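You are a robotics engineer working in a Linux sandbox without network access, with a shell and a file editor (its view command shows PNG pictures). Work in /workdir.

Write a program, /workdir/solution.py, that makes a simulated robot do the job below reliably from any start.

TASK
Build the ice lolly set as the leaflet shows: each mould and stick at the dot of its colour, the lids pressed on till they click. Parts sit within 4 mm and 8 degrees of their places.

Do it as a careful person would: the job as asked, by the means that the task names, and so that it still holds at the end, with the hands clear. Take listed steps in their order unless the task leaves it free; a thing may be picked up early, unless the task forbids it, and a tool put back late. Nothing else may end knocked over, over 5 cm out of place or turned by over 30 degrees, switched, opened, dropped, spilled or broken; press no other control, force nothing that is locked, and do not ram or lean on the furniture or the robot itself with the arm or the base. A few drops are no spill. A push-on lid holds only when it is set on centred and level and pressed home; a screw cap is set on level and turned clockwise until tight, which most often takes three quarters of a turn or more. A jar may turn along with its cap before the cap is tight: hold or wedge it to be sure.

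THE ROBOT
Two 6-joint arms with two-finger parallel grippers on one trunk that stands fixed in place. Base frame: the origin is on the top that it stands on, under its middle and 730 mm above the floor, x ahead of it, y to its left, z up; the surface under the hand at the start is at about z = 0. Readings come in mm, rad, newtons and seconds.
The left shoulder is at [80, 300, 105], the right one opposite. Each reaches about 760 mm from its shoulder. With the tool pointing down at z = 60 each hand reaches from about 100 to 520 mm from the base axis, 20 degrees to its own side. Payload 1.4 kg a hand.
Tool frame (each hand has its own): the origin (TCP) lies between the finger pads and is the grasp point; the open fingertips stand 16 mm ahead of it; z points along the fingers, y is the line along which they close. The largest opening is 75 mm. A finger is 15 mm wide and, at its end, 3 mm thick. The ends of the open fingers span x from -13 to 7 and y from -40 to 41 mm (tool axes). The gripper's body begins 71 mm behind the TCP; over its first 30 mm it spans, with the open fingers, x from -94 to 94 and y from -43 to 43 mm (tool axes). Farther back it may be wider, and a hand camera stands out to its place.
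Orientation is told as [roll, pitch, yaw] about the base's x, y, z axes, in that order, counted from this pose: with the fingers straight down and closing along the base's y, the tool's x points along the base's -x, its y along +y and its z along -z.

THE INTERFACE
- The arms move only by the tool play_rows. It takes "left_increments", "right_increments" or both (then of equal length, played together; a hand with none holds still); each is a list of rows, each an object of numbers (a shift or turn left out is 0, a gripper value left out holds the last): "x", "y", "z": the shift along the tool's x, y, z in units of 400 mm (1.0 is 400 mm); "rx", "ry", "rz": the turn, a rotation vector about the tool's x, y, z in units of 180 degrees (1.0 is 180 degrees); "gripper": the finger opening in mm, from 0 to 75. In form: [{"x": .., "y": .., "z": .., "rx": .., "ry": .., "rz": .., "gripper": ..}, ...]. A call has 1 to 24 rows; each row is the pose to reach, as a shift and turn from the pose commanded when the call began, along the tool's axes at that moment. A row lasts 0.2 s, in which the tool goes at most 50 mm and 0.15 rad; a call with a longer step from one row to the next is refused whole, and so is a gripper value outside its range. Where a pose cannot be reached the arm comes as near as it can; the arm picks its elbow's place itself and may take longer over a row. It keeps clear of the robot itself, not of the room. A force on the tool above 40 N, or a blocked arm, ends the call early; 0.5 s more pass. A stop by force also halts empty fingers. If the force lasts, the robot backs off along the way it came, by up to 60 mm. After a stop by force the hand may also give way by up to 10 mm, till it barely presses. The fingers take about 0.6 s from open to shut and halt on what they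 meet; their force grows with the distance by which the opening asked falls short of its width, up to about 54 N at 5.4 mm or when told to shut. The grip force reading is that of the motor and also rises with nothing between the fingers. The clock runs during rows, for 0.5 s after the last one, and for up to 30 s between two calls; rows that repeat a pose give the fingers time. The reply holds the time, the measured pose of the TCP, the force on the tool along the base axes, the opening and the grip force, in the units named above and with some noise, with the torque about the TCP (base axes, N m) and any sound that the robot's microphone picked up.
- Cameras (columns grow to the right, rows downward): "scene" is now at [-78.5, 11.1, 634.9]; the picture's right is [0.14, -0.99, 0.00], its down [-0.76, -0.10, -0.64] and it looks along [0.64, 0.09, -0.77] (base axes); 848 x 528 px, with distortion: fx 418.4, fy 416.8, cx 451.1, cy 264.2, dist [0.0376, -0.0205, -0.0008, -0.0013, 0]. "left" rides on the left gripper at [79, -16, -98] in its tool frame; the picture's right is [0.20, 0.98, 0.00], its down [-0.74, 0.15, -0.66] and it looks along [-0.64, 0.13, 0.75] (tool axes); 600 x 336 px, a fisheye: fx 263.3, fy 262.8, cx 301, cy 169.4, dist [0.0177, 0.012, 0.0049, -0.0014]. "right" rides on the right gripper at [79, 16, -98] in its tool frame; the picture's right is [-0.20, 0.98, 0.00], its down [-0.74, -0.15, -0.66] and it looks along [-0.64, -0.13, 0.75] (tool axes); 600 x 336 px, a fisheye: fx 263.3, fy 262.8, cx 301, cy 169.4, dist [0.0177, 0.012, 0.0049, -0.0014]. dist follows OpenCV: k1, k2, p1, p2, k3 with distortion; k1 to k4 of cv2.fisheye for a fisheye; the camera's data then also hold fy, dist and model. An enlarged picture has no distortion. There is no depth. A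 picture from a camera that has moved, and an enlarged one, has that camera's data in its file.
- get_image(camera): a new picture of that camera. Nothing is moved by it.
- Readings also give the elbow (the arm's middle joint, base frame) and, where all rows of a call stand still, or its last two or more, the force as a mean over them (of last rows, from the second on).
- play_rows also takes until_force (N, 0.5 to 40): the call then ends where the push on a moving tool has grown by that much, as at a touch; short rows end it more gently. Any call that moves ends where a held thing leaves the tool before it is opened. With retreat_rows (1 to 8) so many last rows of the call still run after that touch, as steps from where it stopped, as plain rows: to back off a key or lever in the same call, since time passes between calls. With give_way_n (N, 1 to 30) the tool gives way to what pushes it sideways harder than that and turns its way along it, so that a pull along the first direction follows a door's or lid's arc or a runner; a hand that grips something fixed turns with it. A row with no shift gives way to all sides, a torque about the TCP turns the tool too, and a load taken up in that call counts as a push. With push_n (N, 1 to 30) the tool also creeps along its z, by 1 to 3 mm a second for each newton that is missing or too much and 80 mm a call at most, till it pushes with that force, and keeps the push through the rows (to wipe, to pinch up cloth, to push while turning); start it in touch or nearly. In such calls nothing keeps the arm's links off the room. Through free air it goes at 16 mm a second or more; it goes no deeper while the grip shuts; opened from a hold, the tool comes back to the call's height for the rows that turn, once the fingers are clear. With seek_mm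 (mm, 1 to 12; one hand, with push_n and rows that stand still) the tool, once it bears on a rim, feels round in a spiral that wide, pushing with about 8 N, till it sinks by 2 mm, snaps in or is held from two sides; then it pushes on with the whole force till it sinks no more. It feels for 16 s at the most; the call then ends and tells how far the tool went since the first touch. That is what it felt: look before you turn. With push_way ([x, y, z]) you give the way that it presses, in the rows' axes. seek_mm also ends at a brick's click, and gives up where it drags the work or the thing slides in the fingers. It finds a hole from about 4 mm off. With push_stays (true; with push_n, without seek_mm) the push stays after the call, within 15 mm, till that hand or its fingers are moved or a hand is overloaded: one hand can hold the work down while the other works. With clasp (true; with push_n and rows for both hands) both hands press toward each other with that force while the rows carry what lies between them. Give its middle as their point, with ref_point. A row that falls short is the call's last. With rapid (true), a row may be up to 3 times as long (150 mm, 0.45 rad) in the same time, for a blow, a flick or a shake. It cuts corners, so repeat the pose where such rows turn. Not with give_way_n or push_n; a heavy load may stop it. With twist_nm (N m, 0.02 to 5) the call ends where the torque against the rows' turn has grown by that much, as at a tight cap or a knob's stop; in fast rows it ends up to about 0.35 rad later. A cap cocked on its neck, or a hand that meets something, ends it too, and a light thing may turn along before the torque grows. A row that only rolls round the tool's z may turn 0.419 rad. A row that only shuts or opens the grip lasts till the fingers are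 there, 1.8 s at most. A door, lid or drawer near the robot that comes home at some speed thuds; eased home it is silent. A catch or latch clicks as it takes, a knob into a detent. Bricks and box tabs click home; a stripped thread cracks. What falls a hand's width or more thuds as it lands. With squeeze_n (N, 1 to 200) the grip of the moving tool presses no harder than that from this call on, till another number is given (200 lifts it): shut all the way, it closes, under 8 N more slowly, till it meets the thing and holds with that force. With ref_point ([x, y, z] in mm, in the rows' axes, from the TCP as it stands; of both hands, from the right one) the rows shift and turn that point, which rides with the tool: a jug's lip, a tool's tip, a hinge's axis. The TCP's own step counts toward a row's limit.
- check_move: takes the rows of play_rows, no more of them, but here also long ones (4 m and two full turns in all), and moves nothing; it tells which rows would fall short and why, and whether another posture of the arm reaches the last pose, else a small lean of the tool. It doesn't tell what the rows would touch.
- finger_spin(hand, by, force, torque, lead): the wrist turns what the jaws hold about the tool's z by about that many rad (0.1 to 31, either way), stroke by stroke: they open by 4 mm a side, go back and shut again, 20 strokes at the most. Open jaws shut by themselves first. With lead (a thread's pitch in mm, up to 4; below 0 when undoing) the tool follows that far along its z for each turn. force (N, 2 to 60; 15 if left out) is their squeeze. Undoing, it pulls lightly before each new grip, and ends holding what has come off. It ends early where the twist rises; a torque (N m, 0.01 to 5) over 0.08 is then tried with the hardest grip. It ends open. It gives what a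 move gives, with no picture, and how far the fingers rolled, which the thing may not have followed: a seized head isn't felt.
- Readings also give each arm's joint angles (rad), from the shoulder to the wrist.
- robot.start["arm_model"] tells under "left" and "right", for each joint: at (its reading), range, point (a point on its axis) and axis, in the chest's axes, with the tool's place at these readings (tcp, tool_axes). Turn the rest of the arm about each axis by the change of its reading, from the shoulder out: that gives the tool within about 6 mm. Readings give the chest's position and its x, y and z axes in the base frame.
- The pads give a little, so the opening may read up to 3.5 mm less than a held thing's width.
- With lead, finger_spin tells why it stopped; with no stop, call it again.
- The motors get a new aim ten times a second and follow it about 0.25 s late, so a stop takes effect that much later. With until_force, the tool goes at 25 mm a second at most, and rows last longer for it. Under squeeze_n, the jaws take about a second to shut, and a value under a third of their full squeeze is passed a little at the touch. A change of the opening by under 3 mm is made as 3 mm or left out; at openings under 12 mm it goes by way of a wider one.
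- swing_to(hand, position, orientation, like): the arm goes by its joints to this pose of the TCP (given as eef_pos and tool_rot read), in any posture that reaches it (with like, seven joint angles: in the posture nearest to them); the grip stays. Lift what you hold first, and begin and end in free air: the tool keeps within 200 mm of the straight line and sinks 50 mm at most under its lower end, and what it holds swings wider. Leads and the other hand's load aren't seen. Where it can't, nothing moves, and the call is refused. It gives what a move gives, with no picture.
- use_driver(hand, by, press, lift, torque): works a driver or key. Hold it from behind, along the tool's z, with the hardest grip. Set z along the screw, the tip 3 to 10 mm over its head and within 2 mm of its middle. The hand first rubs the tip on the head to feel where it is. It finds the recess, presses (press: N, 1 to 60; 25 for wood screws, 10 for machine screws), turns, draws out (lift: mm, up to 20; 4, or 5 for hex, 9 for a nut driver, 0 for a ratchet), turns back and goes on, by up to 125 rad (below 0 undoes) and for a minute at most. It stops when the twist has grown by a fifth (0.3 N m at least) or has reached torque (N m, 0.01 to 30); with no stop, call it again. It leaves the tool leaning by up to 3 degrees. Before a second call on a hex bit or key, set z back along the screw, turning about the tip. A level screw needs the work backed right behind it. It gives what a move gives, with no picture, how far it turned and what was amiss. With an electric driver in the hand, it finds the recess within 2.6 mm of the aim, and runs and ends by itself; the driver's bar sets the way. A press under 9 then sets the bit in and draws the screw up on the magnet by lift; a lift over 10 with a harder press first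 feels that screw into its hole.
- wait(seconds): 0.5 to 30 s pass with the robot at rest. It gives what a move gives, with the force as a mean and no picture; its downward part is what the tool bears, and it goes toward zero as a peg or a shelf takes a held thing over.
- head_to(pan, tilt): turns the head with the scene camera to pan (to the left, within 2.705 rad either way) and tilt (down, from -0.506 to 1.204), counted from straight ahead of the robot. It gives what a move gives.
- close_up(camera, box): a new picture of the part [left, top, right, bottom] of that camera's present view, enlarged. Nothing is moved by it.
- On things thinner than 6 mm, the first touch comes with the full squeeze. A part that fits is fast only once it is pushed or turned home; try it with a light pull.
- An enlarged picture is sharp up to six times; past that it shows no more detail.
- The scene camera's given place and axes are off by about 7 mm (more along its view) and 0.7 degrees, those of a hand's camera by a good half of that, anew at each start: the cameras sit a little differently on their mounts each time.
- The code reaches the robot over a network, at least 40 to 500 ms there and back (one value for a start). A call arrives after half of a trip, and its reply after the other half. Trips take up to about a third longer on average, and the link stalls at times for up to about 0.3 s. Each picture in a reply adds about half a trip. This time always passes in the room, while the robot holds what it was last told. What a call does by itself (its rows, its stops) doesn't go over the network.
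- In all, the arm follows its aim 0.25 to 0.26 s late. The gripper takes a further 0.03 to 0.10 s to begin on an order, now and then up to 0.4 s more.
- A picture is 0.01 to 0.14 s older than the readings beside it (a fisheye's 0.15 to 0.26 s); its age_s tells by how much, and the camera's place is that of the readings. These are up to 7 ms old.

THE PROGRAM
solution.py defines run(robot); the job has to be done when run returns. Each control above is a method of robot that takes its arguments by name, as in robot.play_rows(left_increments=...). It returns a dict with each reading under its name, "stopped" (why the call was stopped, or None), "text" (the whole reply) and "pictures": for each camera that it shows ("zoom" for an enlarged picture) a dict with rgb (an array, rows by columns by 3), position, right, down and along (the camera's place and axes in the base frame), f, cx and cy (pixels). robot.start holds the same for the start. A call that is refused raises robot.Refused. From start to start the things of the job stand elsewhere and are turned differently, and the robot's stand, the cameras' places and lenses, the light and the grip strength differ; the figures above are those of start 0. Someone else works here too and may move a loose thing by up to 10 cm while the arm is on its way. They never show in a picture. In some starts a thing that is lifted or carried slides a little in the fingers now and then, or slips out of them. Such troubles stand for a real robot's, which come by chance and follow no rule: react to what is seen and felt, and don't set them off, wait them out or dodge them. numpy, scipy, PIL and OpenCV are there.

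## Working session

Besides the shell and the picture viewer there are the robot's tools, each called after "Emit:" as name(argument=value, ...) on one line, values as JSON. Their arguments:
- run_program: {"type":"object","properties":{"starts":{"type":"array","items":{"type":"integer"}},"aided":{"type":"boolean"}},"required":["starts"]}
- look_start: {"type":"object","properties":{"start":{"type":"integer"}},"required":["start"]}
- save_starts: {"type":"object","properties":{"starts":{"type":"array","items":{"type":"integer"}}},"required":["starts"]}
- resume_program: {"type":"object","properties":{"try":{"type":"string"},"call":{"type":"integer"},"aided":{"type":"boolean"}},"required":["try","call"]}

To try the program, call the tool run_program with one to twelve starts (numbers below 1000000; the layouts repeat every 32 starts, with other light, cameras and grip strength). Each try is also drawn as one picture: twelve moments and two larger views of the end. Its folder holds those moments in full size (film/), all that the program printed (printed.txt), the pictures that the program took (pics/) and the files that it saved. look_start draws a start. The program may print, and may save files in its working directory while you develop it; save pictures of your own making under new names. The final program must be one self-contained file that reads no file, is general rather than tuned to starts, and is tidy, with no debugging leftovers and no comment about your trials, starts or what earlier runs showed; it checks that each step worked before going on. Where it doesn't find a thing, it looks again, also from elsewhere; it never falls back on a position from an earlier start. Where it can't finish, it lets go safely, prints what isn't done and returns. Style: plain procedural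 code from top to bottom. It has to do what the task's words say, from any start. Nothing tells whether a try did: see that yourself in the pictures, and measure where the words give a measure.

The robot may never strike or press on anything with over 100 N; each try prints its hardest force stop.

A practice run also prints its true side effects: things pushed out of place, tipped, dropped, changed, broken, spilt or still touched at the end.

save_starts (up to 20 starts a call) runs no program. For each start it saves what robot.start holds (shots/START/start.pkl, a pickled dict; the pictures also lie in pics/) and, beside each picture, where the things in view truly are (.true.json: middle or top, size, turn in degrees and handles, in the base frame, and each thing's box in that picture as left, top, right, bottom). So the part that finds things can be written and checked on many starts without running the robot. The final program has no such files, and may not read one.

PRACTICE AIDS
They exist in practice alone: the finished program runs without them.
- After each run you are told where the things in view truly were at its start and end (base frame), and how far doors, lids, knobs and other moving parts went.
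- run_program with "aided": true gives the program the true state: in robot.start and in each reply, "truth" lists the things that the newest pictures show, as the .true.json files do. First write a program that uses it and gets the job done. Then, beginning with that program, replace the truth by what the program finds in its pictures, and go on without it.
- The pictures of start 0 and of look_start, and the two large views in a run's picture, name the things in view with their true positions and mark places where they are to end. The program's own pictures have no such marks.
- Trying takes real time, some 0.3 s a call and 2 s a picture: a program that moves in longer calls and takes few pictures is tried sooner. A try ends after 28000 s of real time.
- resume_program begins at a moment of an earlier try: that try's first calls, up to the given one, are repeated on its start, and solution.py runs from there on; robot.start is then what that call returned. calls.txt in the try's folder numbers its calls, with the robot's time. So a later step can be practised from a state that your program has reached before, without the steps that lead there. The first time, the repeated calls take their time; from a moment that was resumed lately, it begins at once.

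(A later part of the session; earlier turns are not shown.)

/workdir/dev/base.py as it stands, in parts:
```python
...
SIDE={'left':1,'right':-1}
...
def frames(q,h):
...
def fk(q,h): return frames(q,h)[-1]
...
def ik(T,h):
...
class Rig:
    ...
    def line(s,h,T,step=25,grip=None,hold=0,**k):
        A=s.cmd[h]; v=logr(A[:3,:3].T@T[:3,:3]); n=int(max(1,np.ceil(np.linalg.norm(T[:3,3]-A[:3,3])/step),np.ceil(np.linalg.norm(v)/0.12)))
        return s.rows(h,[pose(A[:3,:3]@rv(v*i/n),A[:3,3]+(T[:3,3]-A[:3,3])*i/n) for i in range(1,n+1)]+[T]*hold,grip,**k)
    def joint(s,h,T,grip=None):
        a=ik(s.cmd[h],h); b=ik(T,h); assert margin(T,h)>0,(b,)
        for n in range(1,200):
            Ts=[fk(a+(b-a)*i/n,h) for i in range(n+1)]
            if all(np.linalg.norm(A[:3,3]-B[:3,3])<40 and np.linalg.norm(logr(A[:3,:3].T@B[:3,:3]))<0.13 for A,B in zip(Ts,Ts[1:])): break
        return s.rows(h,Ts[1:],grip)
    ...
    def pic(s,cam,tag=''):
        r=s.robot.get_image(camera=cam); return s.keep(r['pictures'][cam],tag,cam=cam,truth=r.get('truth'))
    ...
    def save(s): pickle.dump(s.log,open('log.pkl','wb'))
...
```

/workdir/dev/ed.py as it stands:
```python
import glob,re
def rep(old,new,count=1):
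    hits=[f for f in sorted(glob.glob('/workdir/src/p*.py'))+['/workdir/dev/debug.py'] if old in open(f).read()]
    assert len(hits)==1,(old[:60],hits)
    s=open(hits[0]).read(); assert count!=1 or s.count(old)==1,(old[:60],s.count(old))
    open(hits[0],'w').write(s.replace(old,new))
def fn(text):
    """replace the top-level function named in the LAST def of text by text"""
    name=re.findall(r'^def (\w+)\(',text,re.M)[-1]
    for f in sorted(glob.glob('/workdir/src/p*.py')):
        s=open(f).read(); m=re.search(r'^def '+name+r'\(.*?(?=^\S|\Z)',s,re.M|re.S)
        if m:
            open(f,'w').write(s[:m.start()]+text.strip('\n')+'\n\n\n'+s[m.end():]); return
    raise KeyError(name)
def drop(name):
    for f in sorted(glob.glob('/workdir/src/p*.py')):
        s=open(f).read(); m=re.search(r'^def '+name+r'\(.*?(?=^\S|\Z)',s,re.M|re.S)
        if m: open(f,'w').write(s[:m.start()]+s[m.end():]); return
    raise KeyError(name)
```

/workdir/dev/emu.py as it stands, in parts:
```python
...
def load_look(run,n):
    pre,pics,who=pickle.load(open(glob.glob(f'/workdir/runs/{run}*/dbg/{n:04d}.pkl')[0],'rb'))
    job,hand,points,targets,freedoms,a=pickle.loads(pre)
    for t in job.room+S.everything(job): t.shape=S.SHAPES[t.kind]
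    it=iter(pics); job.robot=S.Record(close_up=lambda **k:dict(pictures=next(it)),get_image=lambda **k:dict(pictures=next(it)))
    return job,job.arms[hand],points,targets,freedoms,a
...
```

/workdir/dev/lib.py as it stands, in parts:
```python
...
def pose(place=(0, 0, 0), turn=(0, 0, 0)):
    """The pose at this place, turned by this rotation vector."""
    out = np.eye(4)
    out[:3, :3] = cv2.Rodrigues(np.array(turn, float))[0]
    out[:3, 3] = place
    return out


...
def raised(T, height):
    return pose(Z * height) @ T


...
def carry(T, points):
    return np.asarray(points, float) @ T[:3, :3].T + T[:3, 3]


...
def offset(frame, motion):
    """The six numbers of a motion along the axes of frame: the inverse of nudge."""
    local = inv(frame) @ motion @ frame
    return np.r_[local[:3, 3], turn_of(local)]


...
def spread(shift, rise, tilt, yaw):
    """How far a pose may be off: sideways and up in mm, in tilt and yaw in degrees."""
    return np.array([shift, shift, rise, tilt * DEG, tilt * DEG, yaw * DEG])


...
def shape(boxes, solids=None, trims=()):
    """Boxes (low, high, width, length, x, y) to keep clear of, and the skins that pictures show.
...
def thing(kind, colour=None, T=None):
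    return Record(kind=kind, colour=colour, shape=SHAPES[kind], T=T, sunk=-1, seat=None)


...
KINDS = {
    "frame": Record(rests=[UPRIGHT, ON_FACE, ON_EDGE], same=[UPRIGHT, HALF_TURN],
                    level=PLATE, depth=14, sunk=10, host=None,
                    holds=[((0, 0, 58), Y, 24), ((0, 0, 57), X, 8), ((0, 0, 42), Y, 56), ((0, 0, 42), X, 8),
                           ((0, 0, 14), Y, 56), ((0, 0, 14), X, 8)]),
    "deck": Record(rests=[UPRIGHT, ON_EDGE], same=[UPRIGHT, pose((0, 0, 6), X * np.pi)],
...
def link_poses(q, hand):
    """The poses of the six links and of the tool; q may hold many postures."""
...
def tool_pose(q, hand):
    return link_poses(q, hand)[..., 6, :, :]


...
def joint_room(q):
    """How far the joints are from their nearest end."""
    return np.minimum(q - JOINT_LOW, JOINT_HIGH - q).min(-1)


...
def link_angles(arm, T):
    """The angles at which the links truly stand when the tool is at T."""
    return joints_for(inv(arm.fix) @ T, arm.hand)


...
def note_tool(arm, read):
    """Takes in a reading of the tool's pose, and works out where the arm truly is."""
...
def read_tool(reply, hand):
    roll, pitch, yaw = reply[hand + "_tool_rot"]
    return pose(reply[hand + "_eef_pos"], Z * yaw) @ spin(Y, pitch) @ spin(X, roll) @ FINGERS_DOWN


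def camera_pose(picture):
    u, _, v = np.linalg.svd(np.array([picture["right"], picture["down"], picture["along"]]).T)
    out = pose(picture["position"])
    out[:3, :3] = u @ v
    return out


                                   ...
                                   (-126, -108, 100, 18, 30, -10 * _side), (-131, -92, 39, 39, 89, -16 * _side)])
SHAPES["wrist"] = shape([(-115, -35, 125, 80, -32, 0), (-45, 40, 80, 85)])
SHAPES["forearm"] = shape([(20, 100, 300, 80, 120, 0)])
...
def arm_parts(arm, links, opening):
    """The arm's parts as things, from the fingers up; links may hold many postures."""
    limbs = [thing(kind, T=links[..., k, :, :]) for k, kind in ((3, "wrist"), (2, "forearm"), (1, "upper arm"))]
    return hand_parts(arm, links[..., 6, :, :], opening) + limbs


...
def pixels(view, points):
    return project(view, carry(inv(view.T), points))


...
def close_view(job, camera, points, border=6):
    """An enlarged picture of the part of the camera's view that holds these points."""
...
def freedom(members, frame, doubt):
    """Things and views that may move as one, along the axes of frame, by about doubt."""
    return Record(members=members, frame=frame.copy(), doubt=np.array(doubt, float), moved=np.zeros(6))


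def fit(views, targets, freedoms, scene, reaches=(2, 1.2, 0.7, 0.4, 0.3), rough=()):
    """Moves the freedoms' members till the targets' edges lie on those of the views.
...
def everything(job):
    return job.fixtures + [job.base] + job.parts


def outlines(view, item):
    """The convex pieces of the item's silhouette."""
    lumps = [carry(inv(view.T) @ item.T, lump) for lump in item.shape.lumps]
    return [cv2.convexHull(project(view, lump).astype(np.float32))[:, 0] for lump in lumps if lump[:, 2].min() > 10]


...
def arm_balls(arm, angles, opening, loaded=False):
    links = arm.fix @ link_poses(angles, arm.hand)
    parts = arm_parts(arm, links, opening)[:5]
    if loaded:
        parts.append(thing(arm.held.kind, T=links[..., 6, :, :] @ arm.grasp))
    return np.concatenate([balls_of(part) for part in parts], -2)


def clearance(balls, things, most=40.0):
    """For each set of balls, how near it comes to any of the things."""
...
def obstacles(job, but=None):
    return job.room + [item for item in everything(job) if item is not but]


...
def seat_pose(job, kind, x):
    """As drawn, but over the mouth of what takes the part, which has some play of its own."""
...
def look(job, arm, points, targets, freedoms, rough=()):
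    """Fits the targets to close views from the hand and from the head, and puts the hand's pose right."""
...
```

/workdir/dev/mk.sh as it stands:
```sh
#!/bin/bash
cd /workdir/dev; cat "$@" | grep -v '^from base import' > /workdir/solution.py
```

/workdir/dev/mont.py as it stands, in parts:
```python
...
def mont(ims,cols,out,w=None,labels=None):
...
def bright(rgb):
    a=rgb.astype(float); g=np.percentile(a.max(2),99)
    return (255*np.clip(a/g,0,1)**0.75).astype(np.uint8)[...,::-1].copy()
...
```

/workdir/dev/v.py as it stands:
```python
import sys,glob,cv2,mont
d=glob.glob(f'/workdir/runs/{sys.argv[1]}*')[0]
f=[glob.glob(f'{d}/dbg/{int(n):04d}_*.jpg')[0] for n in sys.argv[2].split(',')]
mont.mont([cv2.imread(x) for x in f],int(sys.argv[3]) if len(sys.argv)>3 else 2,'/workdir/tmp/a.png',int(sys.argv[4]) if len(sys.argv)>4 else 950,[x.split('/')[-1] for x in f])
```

```bash
cd /workdir/dev; cat > e8.py <<'EOF'
def run(robot):
    g=Rig(robot); rng=np.random.default_rng(1)
    g.r=robot.head_to(pan=0.1,tilt=0.35)
    for h in SIDE:
        q=ik(g.cmd[h],h); q[1]=-0.6; q[3]=1.45
        g.joint(h,fk(q,h))
    g.pic('scene','bg'); n=0
    while n<26:
        q=rng.uniform([-1.1,0,0.7,-1.4,-1.3,-1.5],[-0.1,0.7,1.6,1.4,1.3,1.5]); F=frames(q,'left')
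        P=np.array([F[3][:3,3],F[4][:3,3],F[6][:3,3]])
        if P[:,2].min()<340 or P[:,0].max()>520 or abs(P[:,1]).max()>330 or P[:,0].min()<220 or P[2,1]<-120: continue
        g.joint('left',F[6]); g.r=robot.wait(seconds=0.5); g.pic('scene'); n+=1
    g.save()
EOF
./mk.sh base.py e8.py
```

```text
(no output)
```

Emit:
run_program(starts=[0])

```text
start 0: the program crashed; ended at 47 s after 24 calls; force stops 0; side effects: none; picture: runs/018_start0/film.png
truly, at the start (base frame, mm): lolly stand base middle [322.0, 51.0, 13.0], turned -81.0 degrees; end frame middle [370.0, -266.0, 43.0], turned 0.0 degrees; end frame middle [435.0, -266.0, 43.0], turned 0.0 degrees; mould deck middle [340.0, -170.0, 24.0], turned 0.0 degrees; lolly mould middle [379.0, 516.0, 38.0], turned 46.0 degrees; lolly stick middle [393.0, 344.0, 58.0], turned 0.0 degrees; lolly mould middle [540.0, 356.0, 11.0], turned 164.0 degrees; lolly stick middle [287.0, 344.0, 58.0], turned 0.0 degrees; lolly mould middle [295.0, 473.0, 38.0], turned -112.0 degrees; lolly stick middle [449.0, 344.0, 58.0], turned 0.0 degrees; lolly mould middle [394.0, 418.0, 47.0], turned 0.0 degrees; lolly stick middle [341.0, 344.0, 58.0], turned 0.0 degrees; lolly mould middle [208.0, 483.0, 38.0], turned -105.0 degrees; lolly stick middle [233.0, 344.0, 58.0], turned 0.0 degrees; lolly filler middle [392.0, -364.0, 32.0], turned -83.0 degrees; drip lid middle [286.0, 266.0, 17.0], turned 0.0 degrees
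truly, at the end (base frame, mm): lolly stand base middle [322.0, 51.0, 13.0], turned -81.0 degrees; end frame middle [370.0, -266.0, 43.0], turned 0.0 degrees; end frame middle [435.0, -266.0, 43.0], turned 0.0 degrees; mould deck middle [340.0, -170.0, 24.0], turned 0.0 degrees; lolly mould middle [379.0, 516.0, 38.0], turned 46.0 degrees; lolly stick middle [393.0, 344.0, 58.0], turned 0.0 degrees; lolly mould middle [540.0, 356.0, 11.0], turned 164.0 degrees; lolly stick middle [287.0, 344.0, 58.0], turned 0.0 degrees; lolly mould middle [295.0, 473.0, 38.0], turned -112.0 degrees; lolly stick middle [449.0, 344.0, 58.0], turned 0.0 degrees; lolly mould middle [394.0, 418.0, 47.0], turned 0.0 degrees; lolly stick middle [341.0, 344.0, 58.0], turned 0.0 degrees; lolly mould middle [208.0, 483.0, 38.0], turned -105.0 degrees; lolly stick middle [233.0, 344.0, 58.0], turned 0.0 degrees; lolly filler middle [392.0, -364.0, 32.0], turned -83.0 degrees; drip lid middle [286.0, 266.0, 17.0], turned 0.0 degrees
Traceback (most recent call last):
  File "solution.py", line 108, in run
    g.joint('left',F[6]); g.r=robot.wait(seconds=0.5); g.pic('scene'); n+=1
    ~~~~~~~^^^^^^^^^^^^^
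  File "solution.py", line 65, in joint
    a=ik(s.cmd[h],h); b=ik(T,h); assert margin(T,h)>0,(b,)
                                        ^^^^^^^^^^^^^
AssertionError: (array([-0.41,  0.13,  1.06,  4.9 , -0.62, -0.24]),)
```

```bash
cd /workdir/dev; cat > t10.py <<'EOF'
from emu import *
L=pickle.load(open('../runs/018_start0/log.pkl','rb'))
job=pickle.load(open('../runs/017_start0/job_328.pkl','rb')); arm=job.arms['left']; ims=[]
for l in L[1:]:
    S.note_tool(arm,S.read_tool(l['r'],'left')); v=S.Record(lens=l['pic'],T=job.scene_fix@S.camera_pose(l['pic']))
    im=mont.bright(l['pic']['rgb']); links=arm.fix@S.link_poses(arm.angles,'left')
    im=cv2.resize(im,None,fx=2,fy=2)
    for p,c in zip(S.arm_parts(arm,links,75)[2:5],[(0,255,0),(0,0,255),(255,0,0)]):
        for o in S.outlines(v,p): cv2.polylines(im,[np.int32(o*2)],True,c,1)
    u,w=np.int32(2*S.pixels(v,links[4,:3,3])); u=np.clip(u,300,1396); w=np.clip(w,300,756); ims.append(im[w-300:w+300,u-300:u+300].copy())
mont.mont(ims[:12],4,'../tmp/a.png',480)
EOF
python3 t10.py
```

```text
Traceback (most recent call last):
  File "/workdir/dev/t10.py", line 2, in <module>
    L=pickle.load(open('../runs/018_start0/log.pkl','rb'))
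                  ~~~~^^^^^^^^^^^^^^^^^^^^^^^^^^^^^^^^^^^
FileNotFoundError: [Errno 2] No such file or directory: '../runs/018_start0/log.pkl'
```

View /workdir/tmp/a.png

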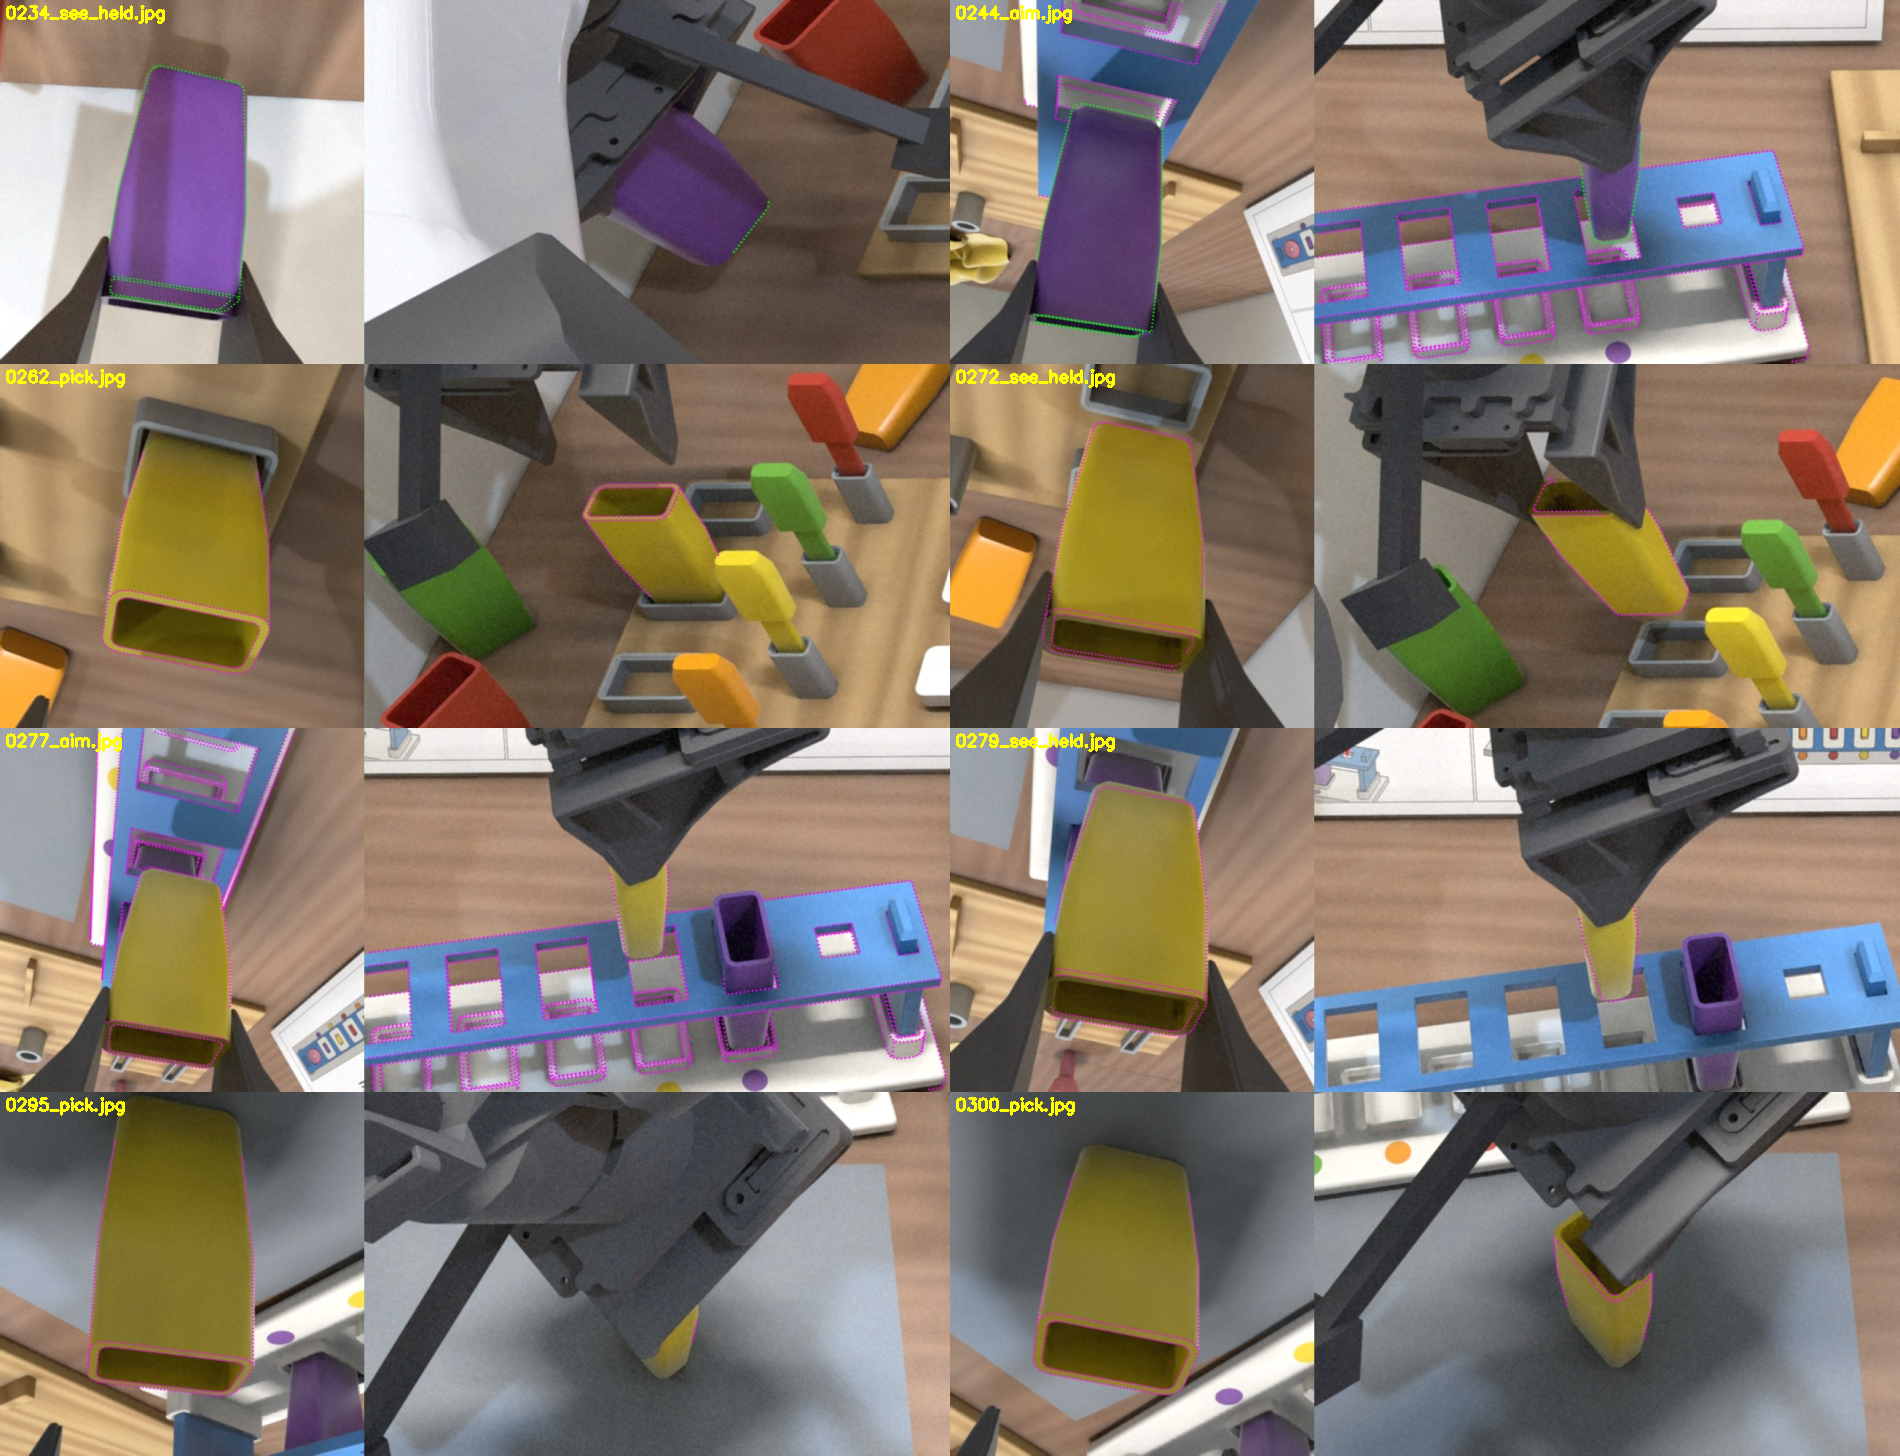

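```bash
cd /workdir/dev; sed -i 's/if P\[:,2\].min()<340/if margin(F[6],"left")<0.05 or P[:,2].min()<300/' e8.py; ./mk.sh base.py e8.py
```

```text
(no output)
```

Emit:
run_program(starts=[0])

```text
start 0: the program ran to its end; ended at 159 s after 84 calls; force stops 0; side effects: none; picture: runs/019_start0/film.png
truly, at the start (base frame, mm): lolly stand base middle [322.0, 51.0, 13.0], turned -81.0 degrees; end frame middle [370.0, -266.0, 43.0], turned 0.0 degrees; end frame middle [435.0, -266.0, 43.0], turned 0.0 degrees; mould deck middle [340.0, -170.0, 24.0], turned 0.0 degrees; lolly mould middle [379.0, 516.0, 38.0], turned 46.0 degrees; lolly stick middle [393.0, 344.0, 58.0], turned 0.0 degrees; lolly mould middle [540.0, 356.0, 11.0], turned 164.0 degrees; lolly stick middle [287.0, 344.0, 58.0], turned 0.0 degrees; lolly mould middle [295.0, 473.0, 38.0], turned -112.0 degrees; lolly stick middle [449.0, 344.0, 58.0], turned 0.0 degrees; lolly mould middle [394.0, 418.0, 47.0], turned 0.0 degrees; lolly stick middle [341.0, 344.0, 58.0], turned 0.0 degrees; lolly mould middle [208.0, 483.0, 38.0], turned -105.0 degrees; lolly stick middle [233.0, 344.0, 58.0], turned 0.0 degrees; lolly filler middle [392.0, -364.0, 32.0], turned -83.0 degrees; drip lid middle [286.0, 266.0, 17.0], turned 0.0 degrees
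truly, at the end (base frame, mm): lolly stand base middle [322.0, 51.0, 13.0], turned -81.0 degrees; end frame middle [370.0, -266.0, 43.0], turned 0.0 degrees; end frame middle [435.0, -266.0, 43.0], turned 0.0 degrees; mould deck middle [340.0, -170.0, 24.0], turned 0.0 degrees; lolly mould middle [379.0, 516.0, 38.0], turned 46.0 degrees; lolly stick middle [393.0, 344.0, 58.0], turned 0.0 degrees; lolly mould middle [540.0, 356.0, 11.0], turned 164.0 degrees; lolly stick middle [287.0, 344.0, 58.0], turned 0.0 degrees; lolly mould middle [295.0, 473.0, 38.0], turned -112.0 degrees; lolly stick middle [449.0, 344.0, 58.0], turned 0.0 degrees; lolly mould middle [394.0, 418.0, 47.0], turned 0.0 degrees; lolly stick middle [341.0, 344.0, 58.0], turned 0.0 degrees; lolly mould middle [208.0, 483.0, 38.0], turned -105.0 degrees; lolly stick middle [233.0, 344.0, 58.0], turned 0.0 degrees; lolly filler middle [392.0, -364.0, 32.0], turned -83.0 degrees; drip lid middle [286.0, 266.0, 17.0], turned 0.0 degrees
```

```bash
cd /workdir/dev; sed -i 's/018_/019_/' t10.py; python3 t10.py && echo ok
```

```text
ok
```

View /workdir/tmp/a.png

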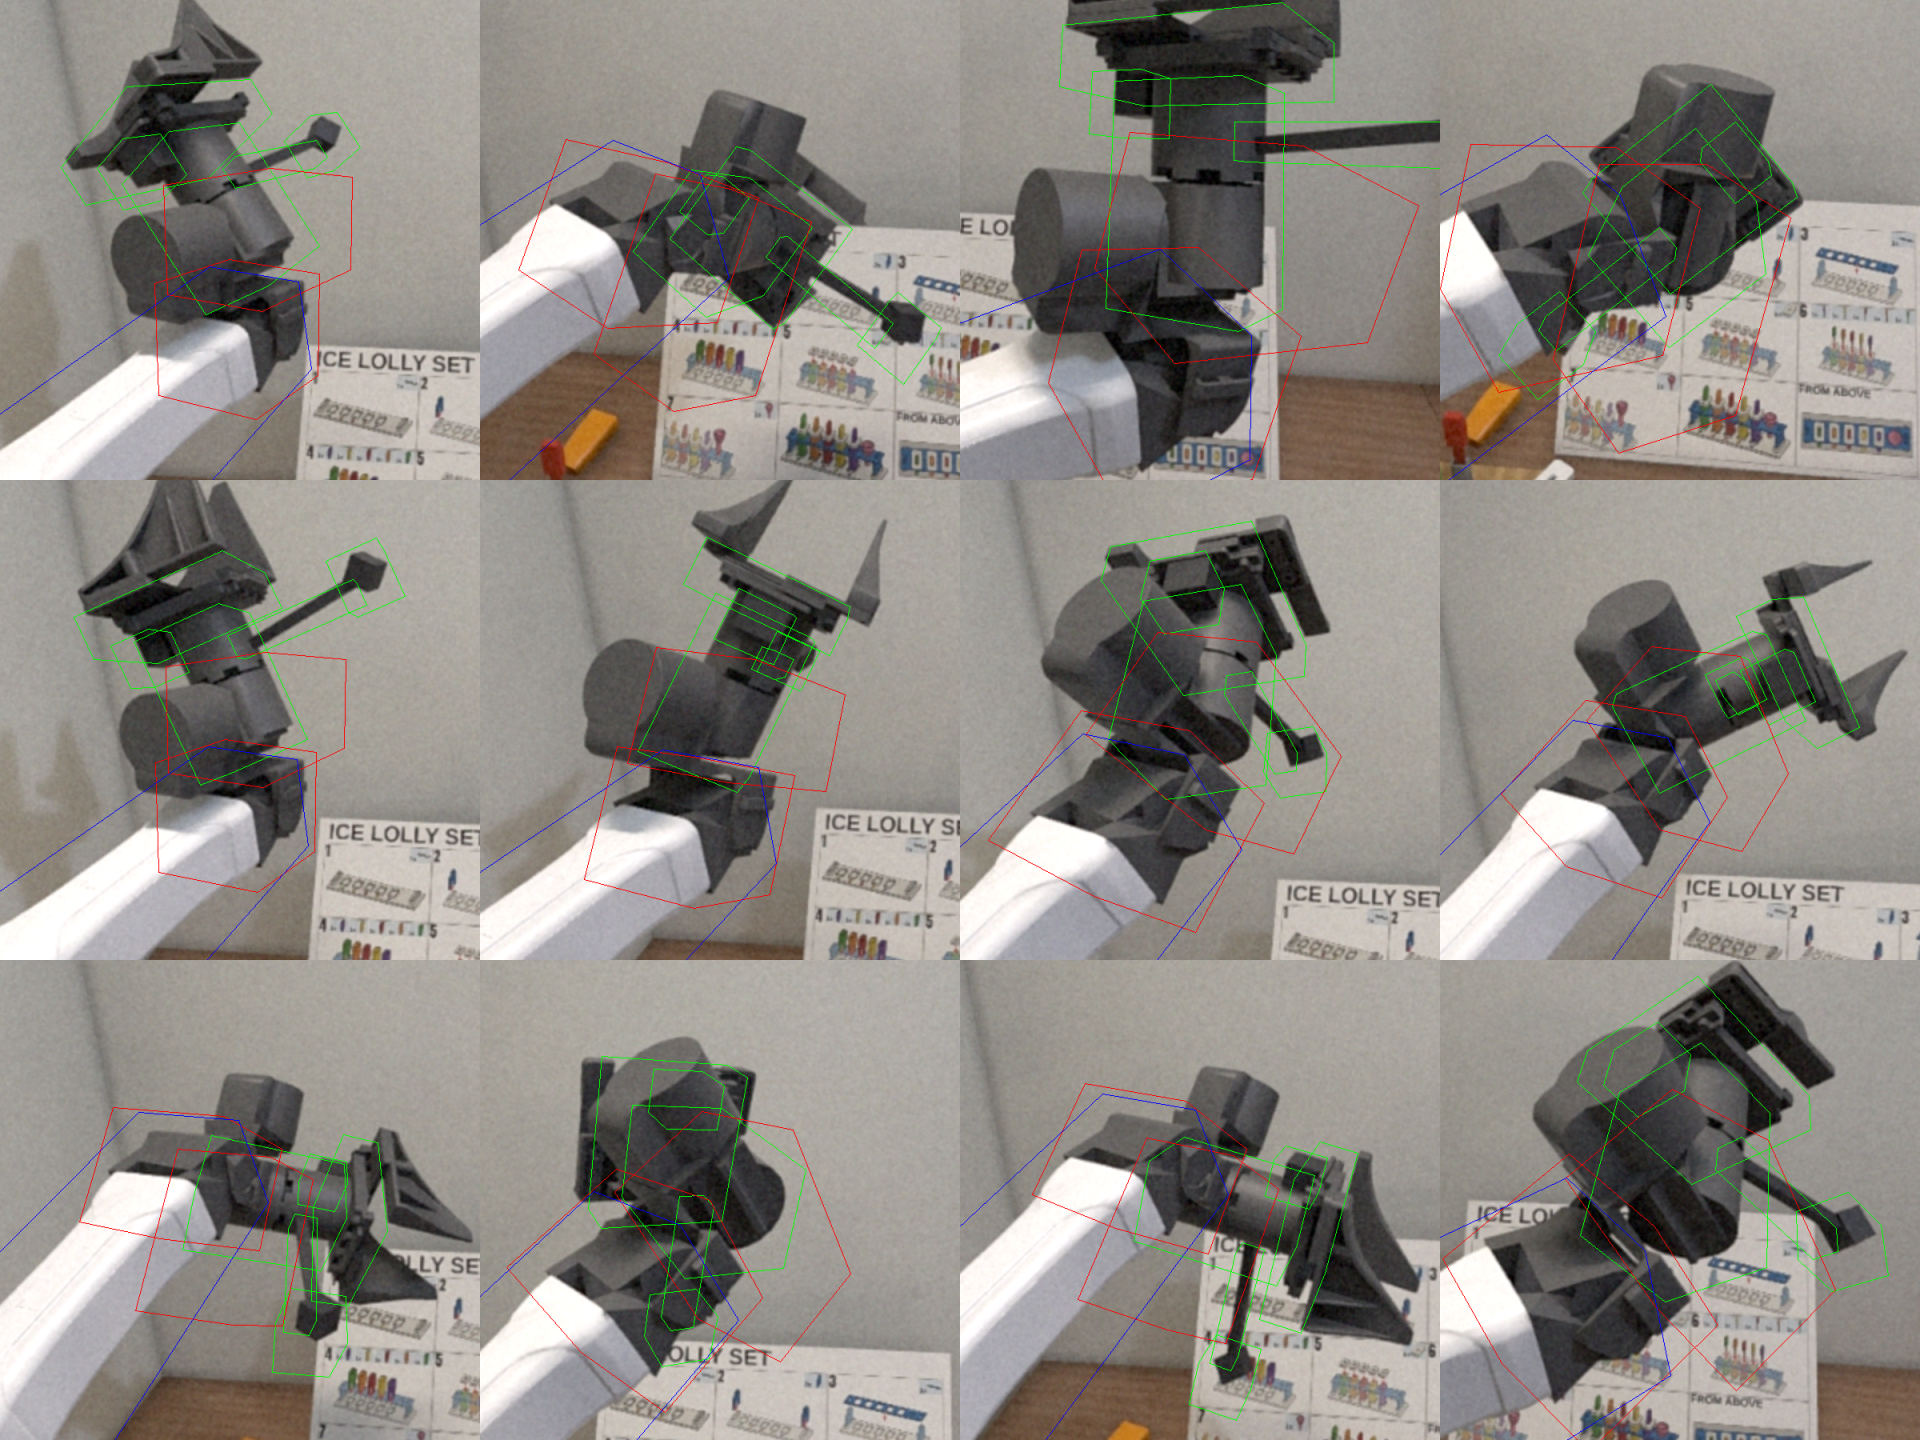

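```bash
cd /workdir/dev; cat > t11.py <<'EOF'
from emu import *
L=pickle.load(open('../runs/019_start0/log.pkl','rb'))
job=pickle.load(open('../runs/017_start0/job_328.pkl','rb')); arm=job.arms['left']
bg=cv2.GaussianBlur(L[0]['pic']['rgb'].astype(np.float32),(0,0),1)
g=np.mgrid[-130:130:2.5,-100:100:2.5,-160:100:2.5]; P=g.reshape(3,-1).T; out=[]
for k,shift in ((3,0),(4,0),(6,np.array([-20,0,-80])),(2,np.array([200,0,80]))):
    bad=np.zeros(len(P))
    for l in L[1:]:
        S.note_tool(arm,S.read_tool(l['r'],'left')); v=S.Record(lens=l['pic'],T=job.scene_fix@S.camera_pose(l['pic']))
        im=cv2.GaussianBlur(l['pic']['rgb'].astype(np.float32),(0,0),.7); im*=np.median(bg[:60]/im[:60])
        wall=np.median(bg[50:150,400:600]); m=(im.mean(2)<0.68*wall)|(np.abs(im-bg).max(2)>0.3*wall)
        m=cv2.morphologyEx(m.astype(np.uint8),cv2.MORPH_CLOSE,np.ones((7,7)))
        uv=np.int32(np.round(S.pixels(v,S.carry((arm.fix@S.link_poses(arm.angles,'left'))[k],P+shift))))
        ok=(uv>=0).all(1)&(uv[:,0]<848)&(uv[:,1]<528); bad[ok]+=m[uv[ok,1],uv[ok,0]]==0
    V=(bad<=1).reshape(g.shape[1:])
    for ax,(i,j) in ((1,(0,2)),(0,(1,2))):
        im=cv2.resize(np.uint8(255-np.clip(V.sum(ax).T[::-1]*8+60*V.any(ax).T[::-1],0,255)),None,fx=4,fy=4,interpolation=0); im=cv2.cvtColor(im,cv2.COLOR_GRAY2BGR)
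        sh=np.zeros(3)+shift; lo=g[i].min()+sh[i]; hi=g[2].max()+sh[2]
        for a in range(-240,400,20):
            x=int((a-lo)*1.6+2); cv2.line(im,(x,0),(x,999),(0,0,255) if a==0 else (200,200,0),1); cv2.putText(im,str(a),(x-8,10),0,.28,(0,0,200))
            y=int((hi-a)*1.6+2); cv2.line(im,(0,y),(999,y),(0,0,255) if a==0 else (200,200,0),1); cv2.putText(im,str(a),(0,y),0,.3,(0,0,200))
        out.append(im)
cv2.imwrite('../tmp/a.png',np.vstack([np.hstack(out[:4]),np.hstack(out[4:])]))
EOF
python3 t11.py
```

```text
(no output)
```

View /workdir/tmp/a.png

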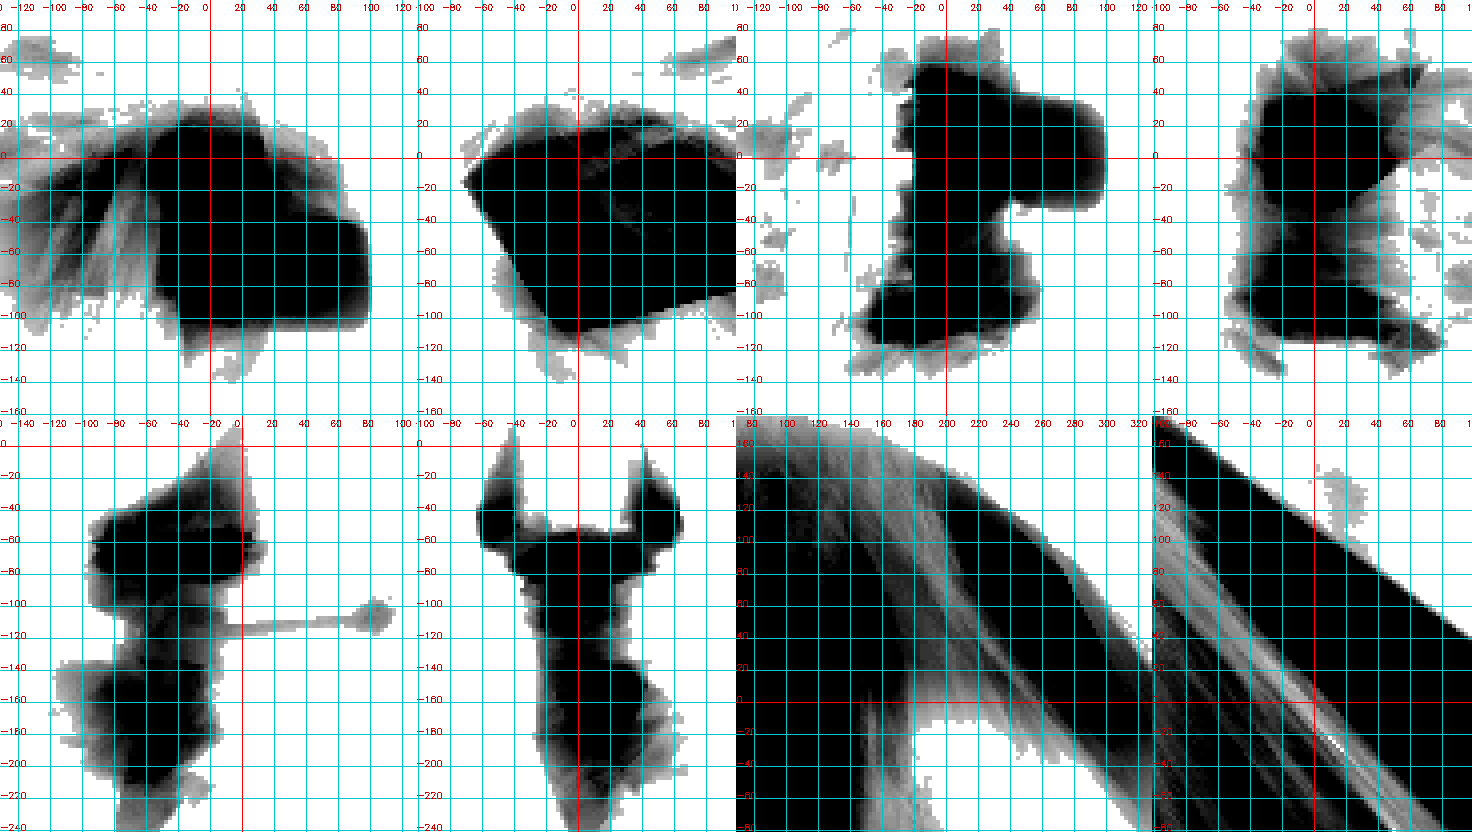

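```bash
cd /workdir/dev; python3 - <<'EOF'
from ed import *
rep('shape([(-115, -35, 125, 80, -32, 0), (-45, 40, 80, 85)])','shape([(-106, -40, 130, 64, 34, 0), (-45, 35, 76, 85)])')
EOF
python3 - <<'EOF'
from emu import *
np.set_printoptions(precision=2)
job,arm,points,targets,fr,a=load_look('017',234); S.look(job,arm,points,targets,fr,*a); item=arm.held
print(S.inv(arm.grasp))
for goal in S.seat_pose(job,'mould',60)@S.KINDS['mould'].same:
    T=goal@S.inv(arm.grasp); q=S.link_angles(arm,np.array([S.raised(T,h) for h in (0,14,30,76)])); print(q,S.joint_room(q))
    b=S.arm_balls(arm,q,49); print(S.clearance(b,S.obstacles(job,item)),S.clearance(b,[S.thing('mould',T=goal)]))
EOF
python3 v.py 017 380,385,387,274 2; grep "^\[2[5-9]" ../runs/017*/log.txt | sed -n '8,32p' | cut -c1-180
```

```text
[[ -0.76   0.01   0.65 -10.69]
 [ -0.     1.    -0.01   0.32]
 [ -0.65  -0.01  -0.76  71.54]
 [  0.     0.     0.     1.  ]]
[[-0.7   0.15  1.91  0.52 -0.45 -0.59]
 [-0.7   0.14  1.87  0.57 -0.45 -0.59]
 [-0.7   0.13  1.81  0.63 -0.45 -0.59]
 [-0.7   0.12  1.64  0.82 -0.45 -0.59]] [0.79 0.83 0.89 0.72]
[ 0.11 14.11 30.11 40.  ] [ 4.18  4.28 11.99 40.  ]
[[-0.94  1.2  -1.   -2.7   0.31  2.76]
 [-0.94  1.18 -1.   -2.68  0.31  2.76]
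 [-0.94  1.15 -1.   -2.65  0.31  2.76]
 [-0.94  1.08 -1.   -2.58  0.31  2.76]] [-1.17 -1.14 -1.12 -1.04]
[40. 40. 40. 40.] [40. 40. 40. 40.]
[263 372s 43r]   look aim hand [ 0.6  0.1 -0.5  0.1  0.1 -0.1] | [ 0.6 -0.2 -0.7 -0.3 -0.2 -0.3] [-0.1 -0.2  0.   0.  -0.  -0. ] [-0.   0.2  0.1 -0.1  0.2 -0.1] | mould 0.83/302 ba
[265 376s 44r]     settle (1.5, 2) x 2 z 147.1 left [-0.5 -0.  -2.1] 0.3deg F [-0.5  0.   1.2]
[267 376s 46r]   look aim hand [ 1.6  1.  -1.1 -0.5  0.1 -0.2] | [ 0.  -0.1  0.1 -0.2 -0.2  0.2] [ 0.1 -0.1  0.   0.  -0.  -0. ] [-0.1  0.   0.2 -0.1 -0.  -0.1] | mould 0.81/270 ba
[272 382s 49r]     settle (0.45, 5) x 5 z 145.2 left [ 0.4 -0.1  2.3] 0.3deg F [ 1.7 -1.2 -1.3]
[274 382s 51r]   look aim hand [ 1.2  0.9 -1.1 -0.   0.   0. ] | [ 0.1 -0.  -0.2  0.  -0.1 -0.1] [ 0.1 -0.1  0.   0.  -0.  -0. ] [ 0. -0.  0.  0. -0.  0.] | mould 0.80/273 base 0.8
[279 388s 55r]     settle (0.45, 5) x 5 z 145.1 left [ 0.2  0.  -1.7] 0.2deg F [ 0.6 -1.4  0.5]
[281 390s 56r]     settle (0.6, 2) x 2 z 141.1 left [ 0.3  0.3 -2.2] 0.2deg F [ 3.6 -1.5  2.1]
[282 392s 56r]     settle (1.2, 3) x 1 z 125.6 left [-0.1  0.6 -0.3] 0.2deg F [ 0.9 -2.1  1.7]
[283 393s 57r]     settle (1.2, 3) x 1 z 93.6 left [-0.3  0.5 -1.8] 0.5deg F [ 0.9 -0.9  2.3]
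[286 396s 60r]     settle (1.2, 3) x 3 z 83.6 left [ 0.2  1.4 -1.6] 0.4deg F [-1.5  1.1  1.6]
[287 397s 61r]     fingers 49.0 -> 49.2 0.2
[290 399s 63r]   look place hand [ 0.9  0.3 -0.8 -0.3  0.1  0.1] | [ 0.1  1.2 -0.5  0.1  0.2  0.1] | mould 0.82/194 deck 0.99/960
[290 399s 63r] PLACED purple mould [335.3  -9.   49.2] yaw -260.9 tilt 0.4 m 0.82/194 off [ 0.4  0.3 -0.3]
[290 399s 63r] PLAN yellow mould [397.  418.1  46.6] yaw 0.2 tilt 0.4 m 0.92/176 x 20 left cost 1.7 skew False tilt 20 ['40.0 [-5.3  0.  76.7] [ 0.3  0.  -0.9]'] 
[290 399s 63r]     route left 52 gaps 18 18 34 [ 0.3  0.2  1.6  1.  -0.1 -0.3]
[293 407s 66r]     settle (3, 2) x 2 z 122.8 left [2.2 0.8 1.3] 0.8deg F [ 0.3 -0.4  0.8]
[295 407s 68r]   look pick hand [ 2.1 -2.6 -1.1 -0.3 -0.2  0. ] | [-0.8 -0.5  0.5 -0.1  0.2  0.1] | mould 0.99/319
[297 410s 69r]     settle (1.5, 3) x 2 z 110.3 left [-1.   0.1  0.6] 0.4deg F [ 0.4 -0.1  1.1]
[298 411s 69r]     settle (2, 1) x 1 z 90.3 left [ 1.4 -0.4  1. ] 0.2deg F [-1.6 -1.3  0.4]
```

View /workdir/tmp/a.png

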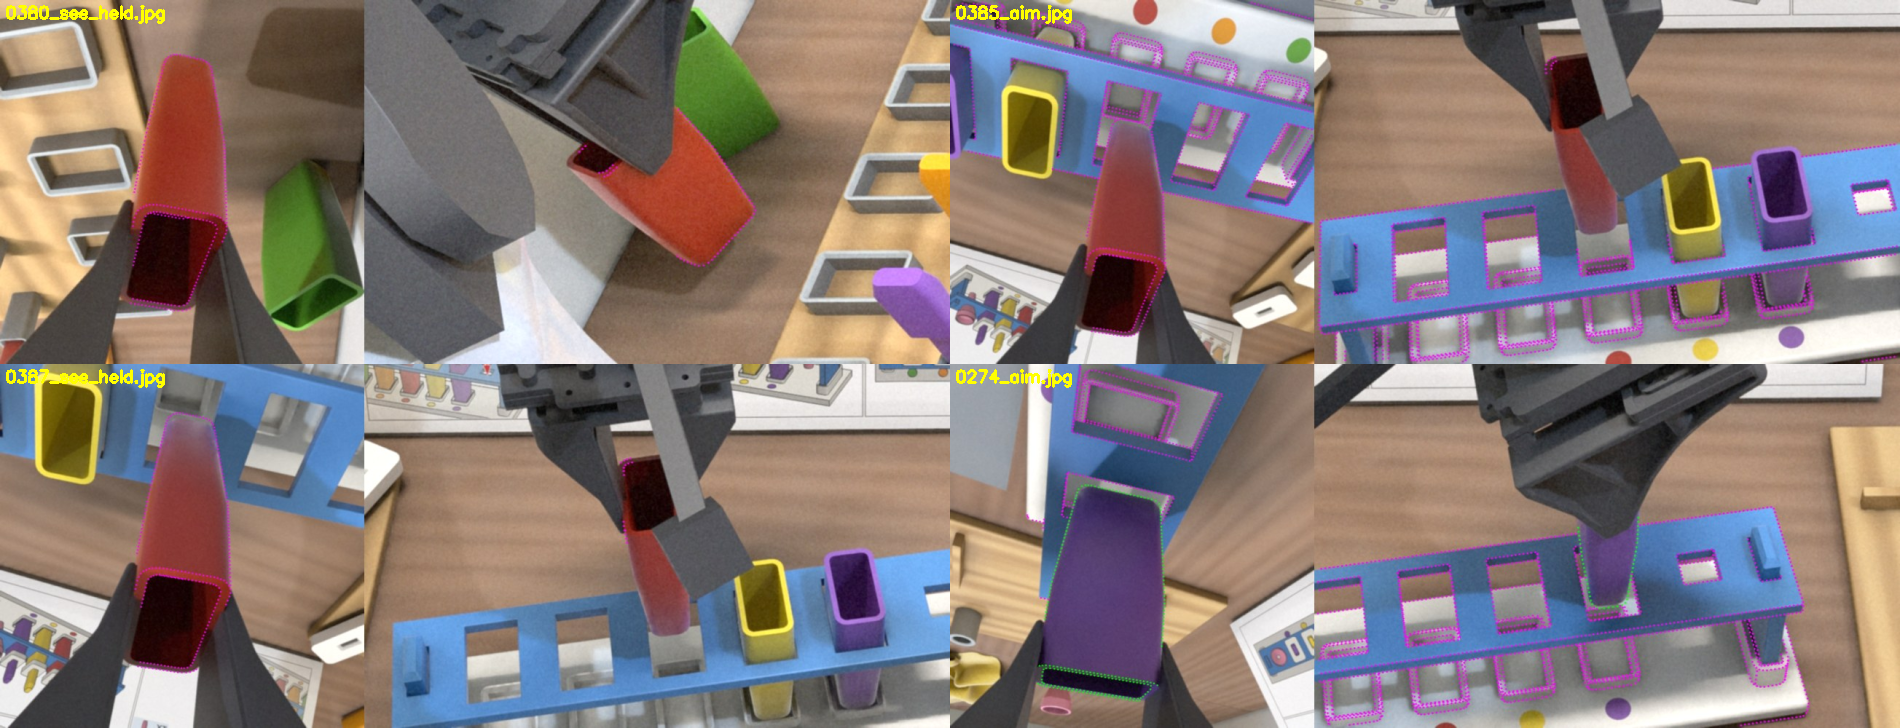

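```bash
cd /workdir/dev; cat > t12.py <<'EOF'
from emu import *
np.set_printoptions(precision=2)
six=lambda v:np.r_[v[:3],np.degrees(v[3:])]
for n in (263,267,274,310,314):
    job,arm,points,targets,fr,a=load_look('017',n); T0=arm.stand@S.tool_pose(arm.angles,arm.hand)
    print(n,'fix',six(S.offset(S.pose(T0[:3,3]),arm.T@S.inv(T0))))
    views=[S.close_view(job,c,points) for c in (arm.hand,'scene')]
    for k in range(3):
        f=S.freedom([views[0],arm.held],S.pose(arm.T[:3,3]),S.spread(1.3,1.2,.3,.3)); g=S.freedom(views[1:],arm.T,S.spread(.5,.5,.02,.02))
        for x in fr: x.moved*=0
        t=time.time(); S.fit(views,targets,fr+[f,g],S.everything(job),(3,2,1.2,.7,.4,.3)); print('   ',six(f.moved),g.moved[:3],six(fr[0].moved),round(time.time()-t,2))
EOF
python3 t12.py
```

```text
263 fix [-0. -0.  0.  0.  0.  0.]
    [-0.7  -1.01 -0.02  0.23  0.06 -0.09] [0.31 0.16 0.32] [ 0.59 -0.19 -0.72 -0.35 -0.16 -0.33] 0.16
    [-0.1  -0.15  0.2   0.18  0.02  0.05] [0.07 0.04 0.1 ] [ 0.09 -0.08 -0.11 -0.2  -0.04 -0.18] 0.16
    [-0.05 -0.08  0.12  0.1   0.01  0.04] [0.03 0.02 0.03] [ 0.03 -0.01 -0.03 -0.03 -0.02 -0.02] 0.16
267 fix [-0.74 -0.97 -0.01  0.23  0.06 -0.09]
    [ 0.15 -0.   -0.42 -0.38 -0.   -0.2 ] [ 0.18 -0.    0.26] [ 0.07 -0.06  0.03 -0.21 -0.18  0.18] 0.15
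    [-0.11  0.02  0.05 -0.01 -0.03 -0.02] [0.02 0.03 0.05] [ 0.01  0.03 -0.01  0.02 -0.01 -0.02] 0.15
    [ 0.02 -0.02  0.06  0.03 -0.   -0.01] [-0.06 -0.01 -0.1 ] [ 0.02  0.02 -0.02  0.04 -0.   -0.01] 0.15
274 fix [-0.64 -0.94 -0.39 -0.15  0.05 -0.28]
    [ 0.93  0.85 -0.44  0.04  0.    0.2 ] [ 0.09 -0.11  0.31] [ 0.14 -0.02 -0.17  0.02 -0.09 -0.06] 0.15
    [ 0.   -0.02 -0.02  0.01  0.02  0.04] [0.03 0.01 0.05] [ 0.02 -0.   -0.01  0.   -0.01 -0.01] 0.16
    [-0.02 -0.02 -0.    0.01  0.    0.02] [0.01 0.01 0.01] [ 0.01 -0.   -0.01  0.01 -0.02  0.02] 0.16
310 fix [0. 0. 0. 0. 0. 0.]
    [ 0.8   0.33 -0.58  0.07  0.08  0.2 ] [ 0.08 -0.04  0.29] [ 0.51  0.14 -0.6   0.43 -0.02  0.29] 0.18
    [-0.07 -0.08  0.03  0.04 -0.01  0.02] [0.01 0.02 0.02] [ 0.02  0.06 -0.01  0.13  0.01  0.12] 0.17
    [-0.02 -0.02  0.01  0.01 -0.    0.  ] [-0.    0.01 -0.01] [ 0.01  0.01  0.    0.02 -0.01  0.04] 0.17
314 fix [ 0.76  0.32 -0.58  0.07  0.07  0.2 ]
    [-0.04 -0.28 -0.22 -0.04  0.12  0.  ] [0.16 0.01 0.36] [ 0.09  0.   -0.1   0.1  -0.06  0.09] 0.18
    [ 0.04 -0.    0.01  0.01  0.02 -0.01] [-0.01 -0.   -0.03] [-0.02  0.01  0.03  0.02  0.01  0.03] 0.17
    [ 0.02  0.   -0.01  0.    0.01 -0.  ] [-0.    0.   -0.01] [-0.01  0.01  0.01  0.03 -0.    0.04] 0.18
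```

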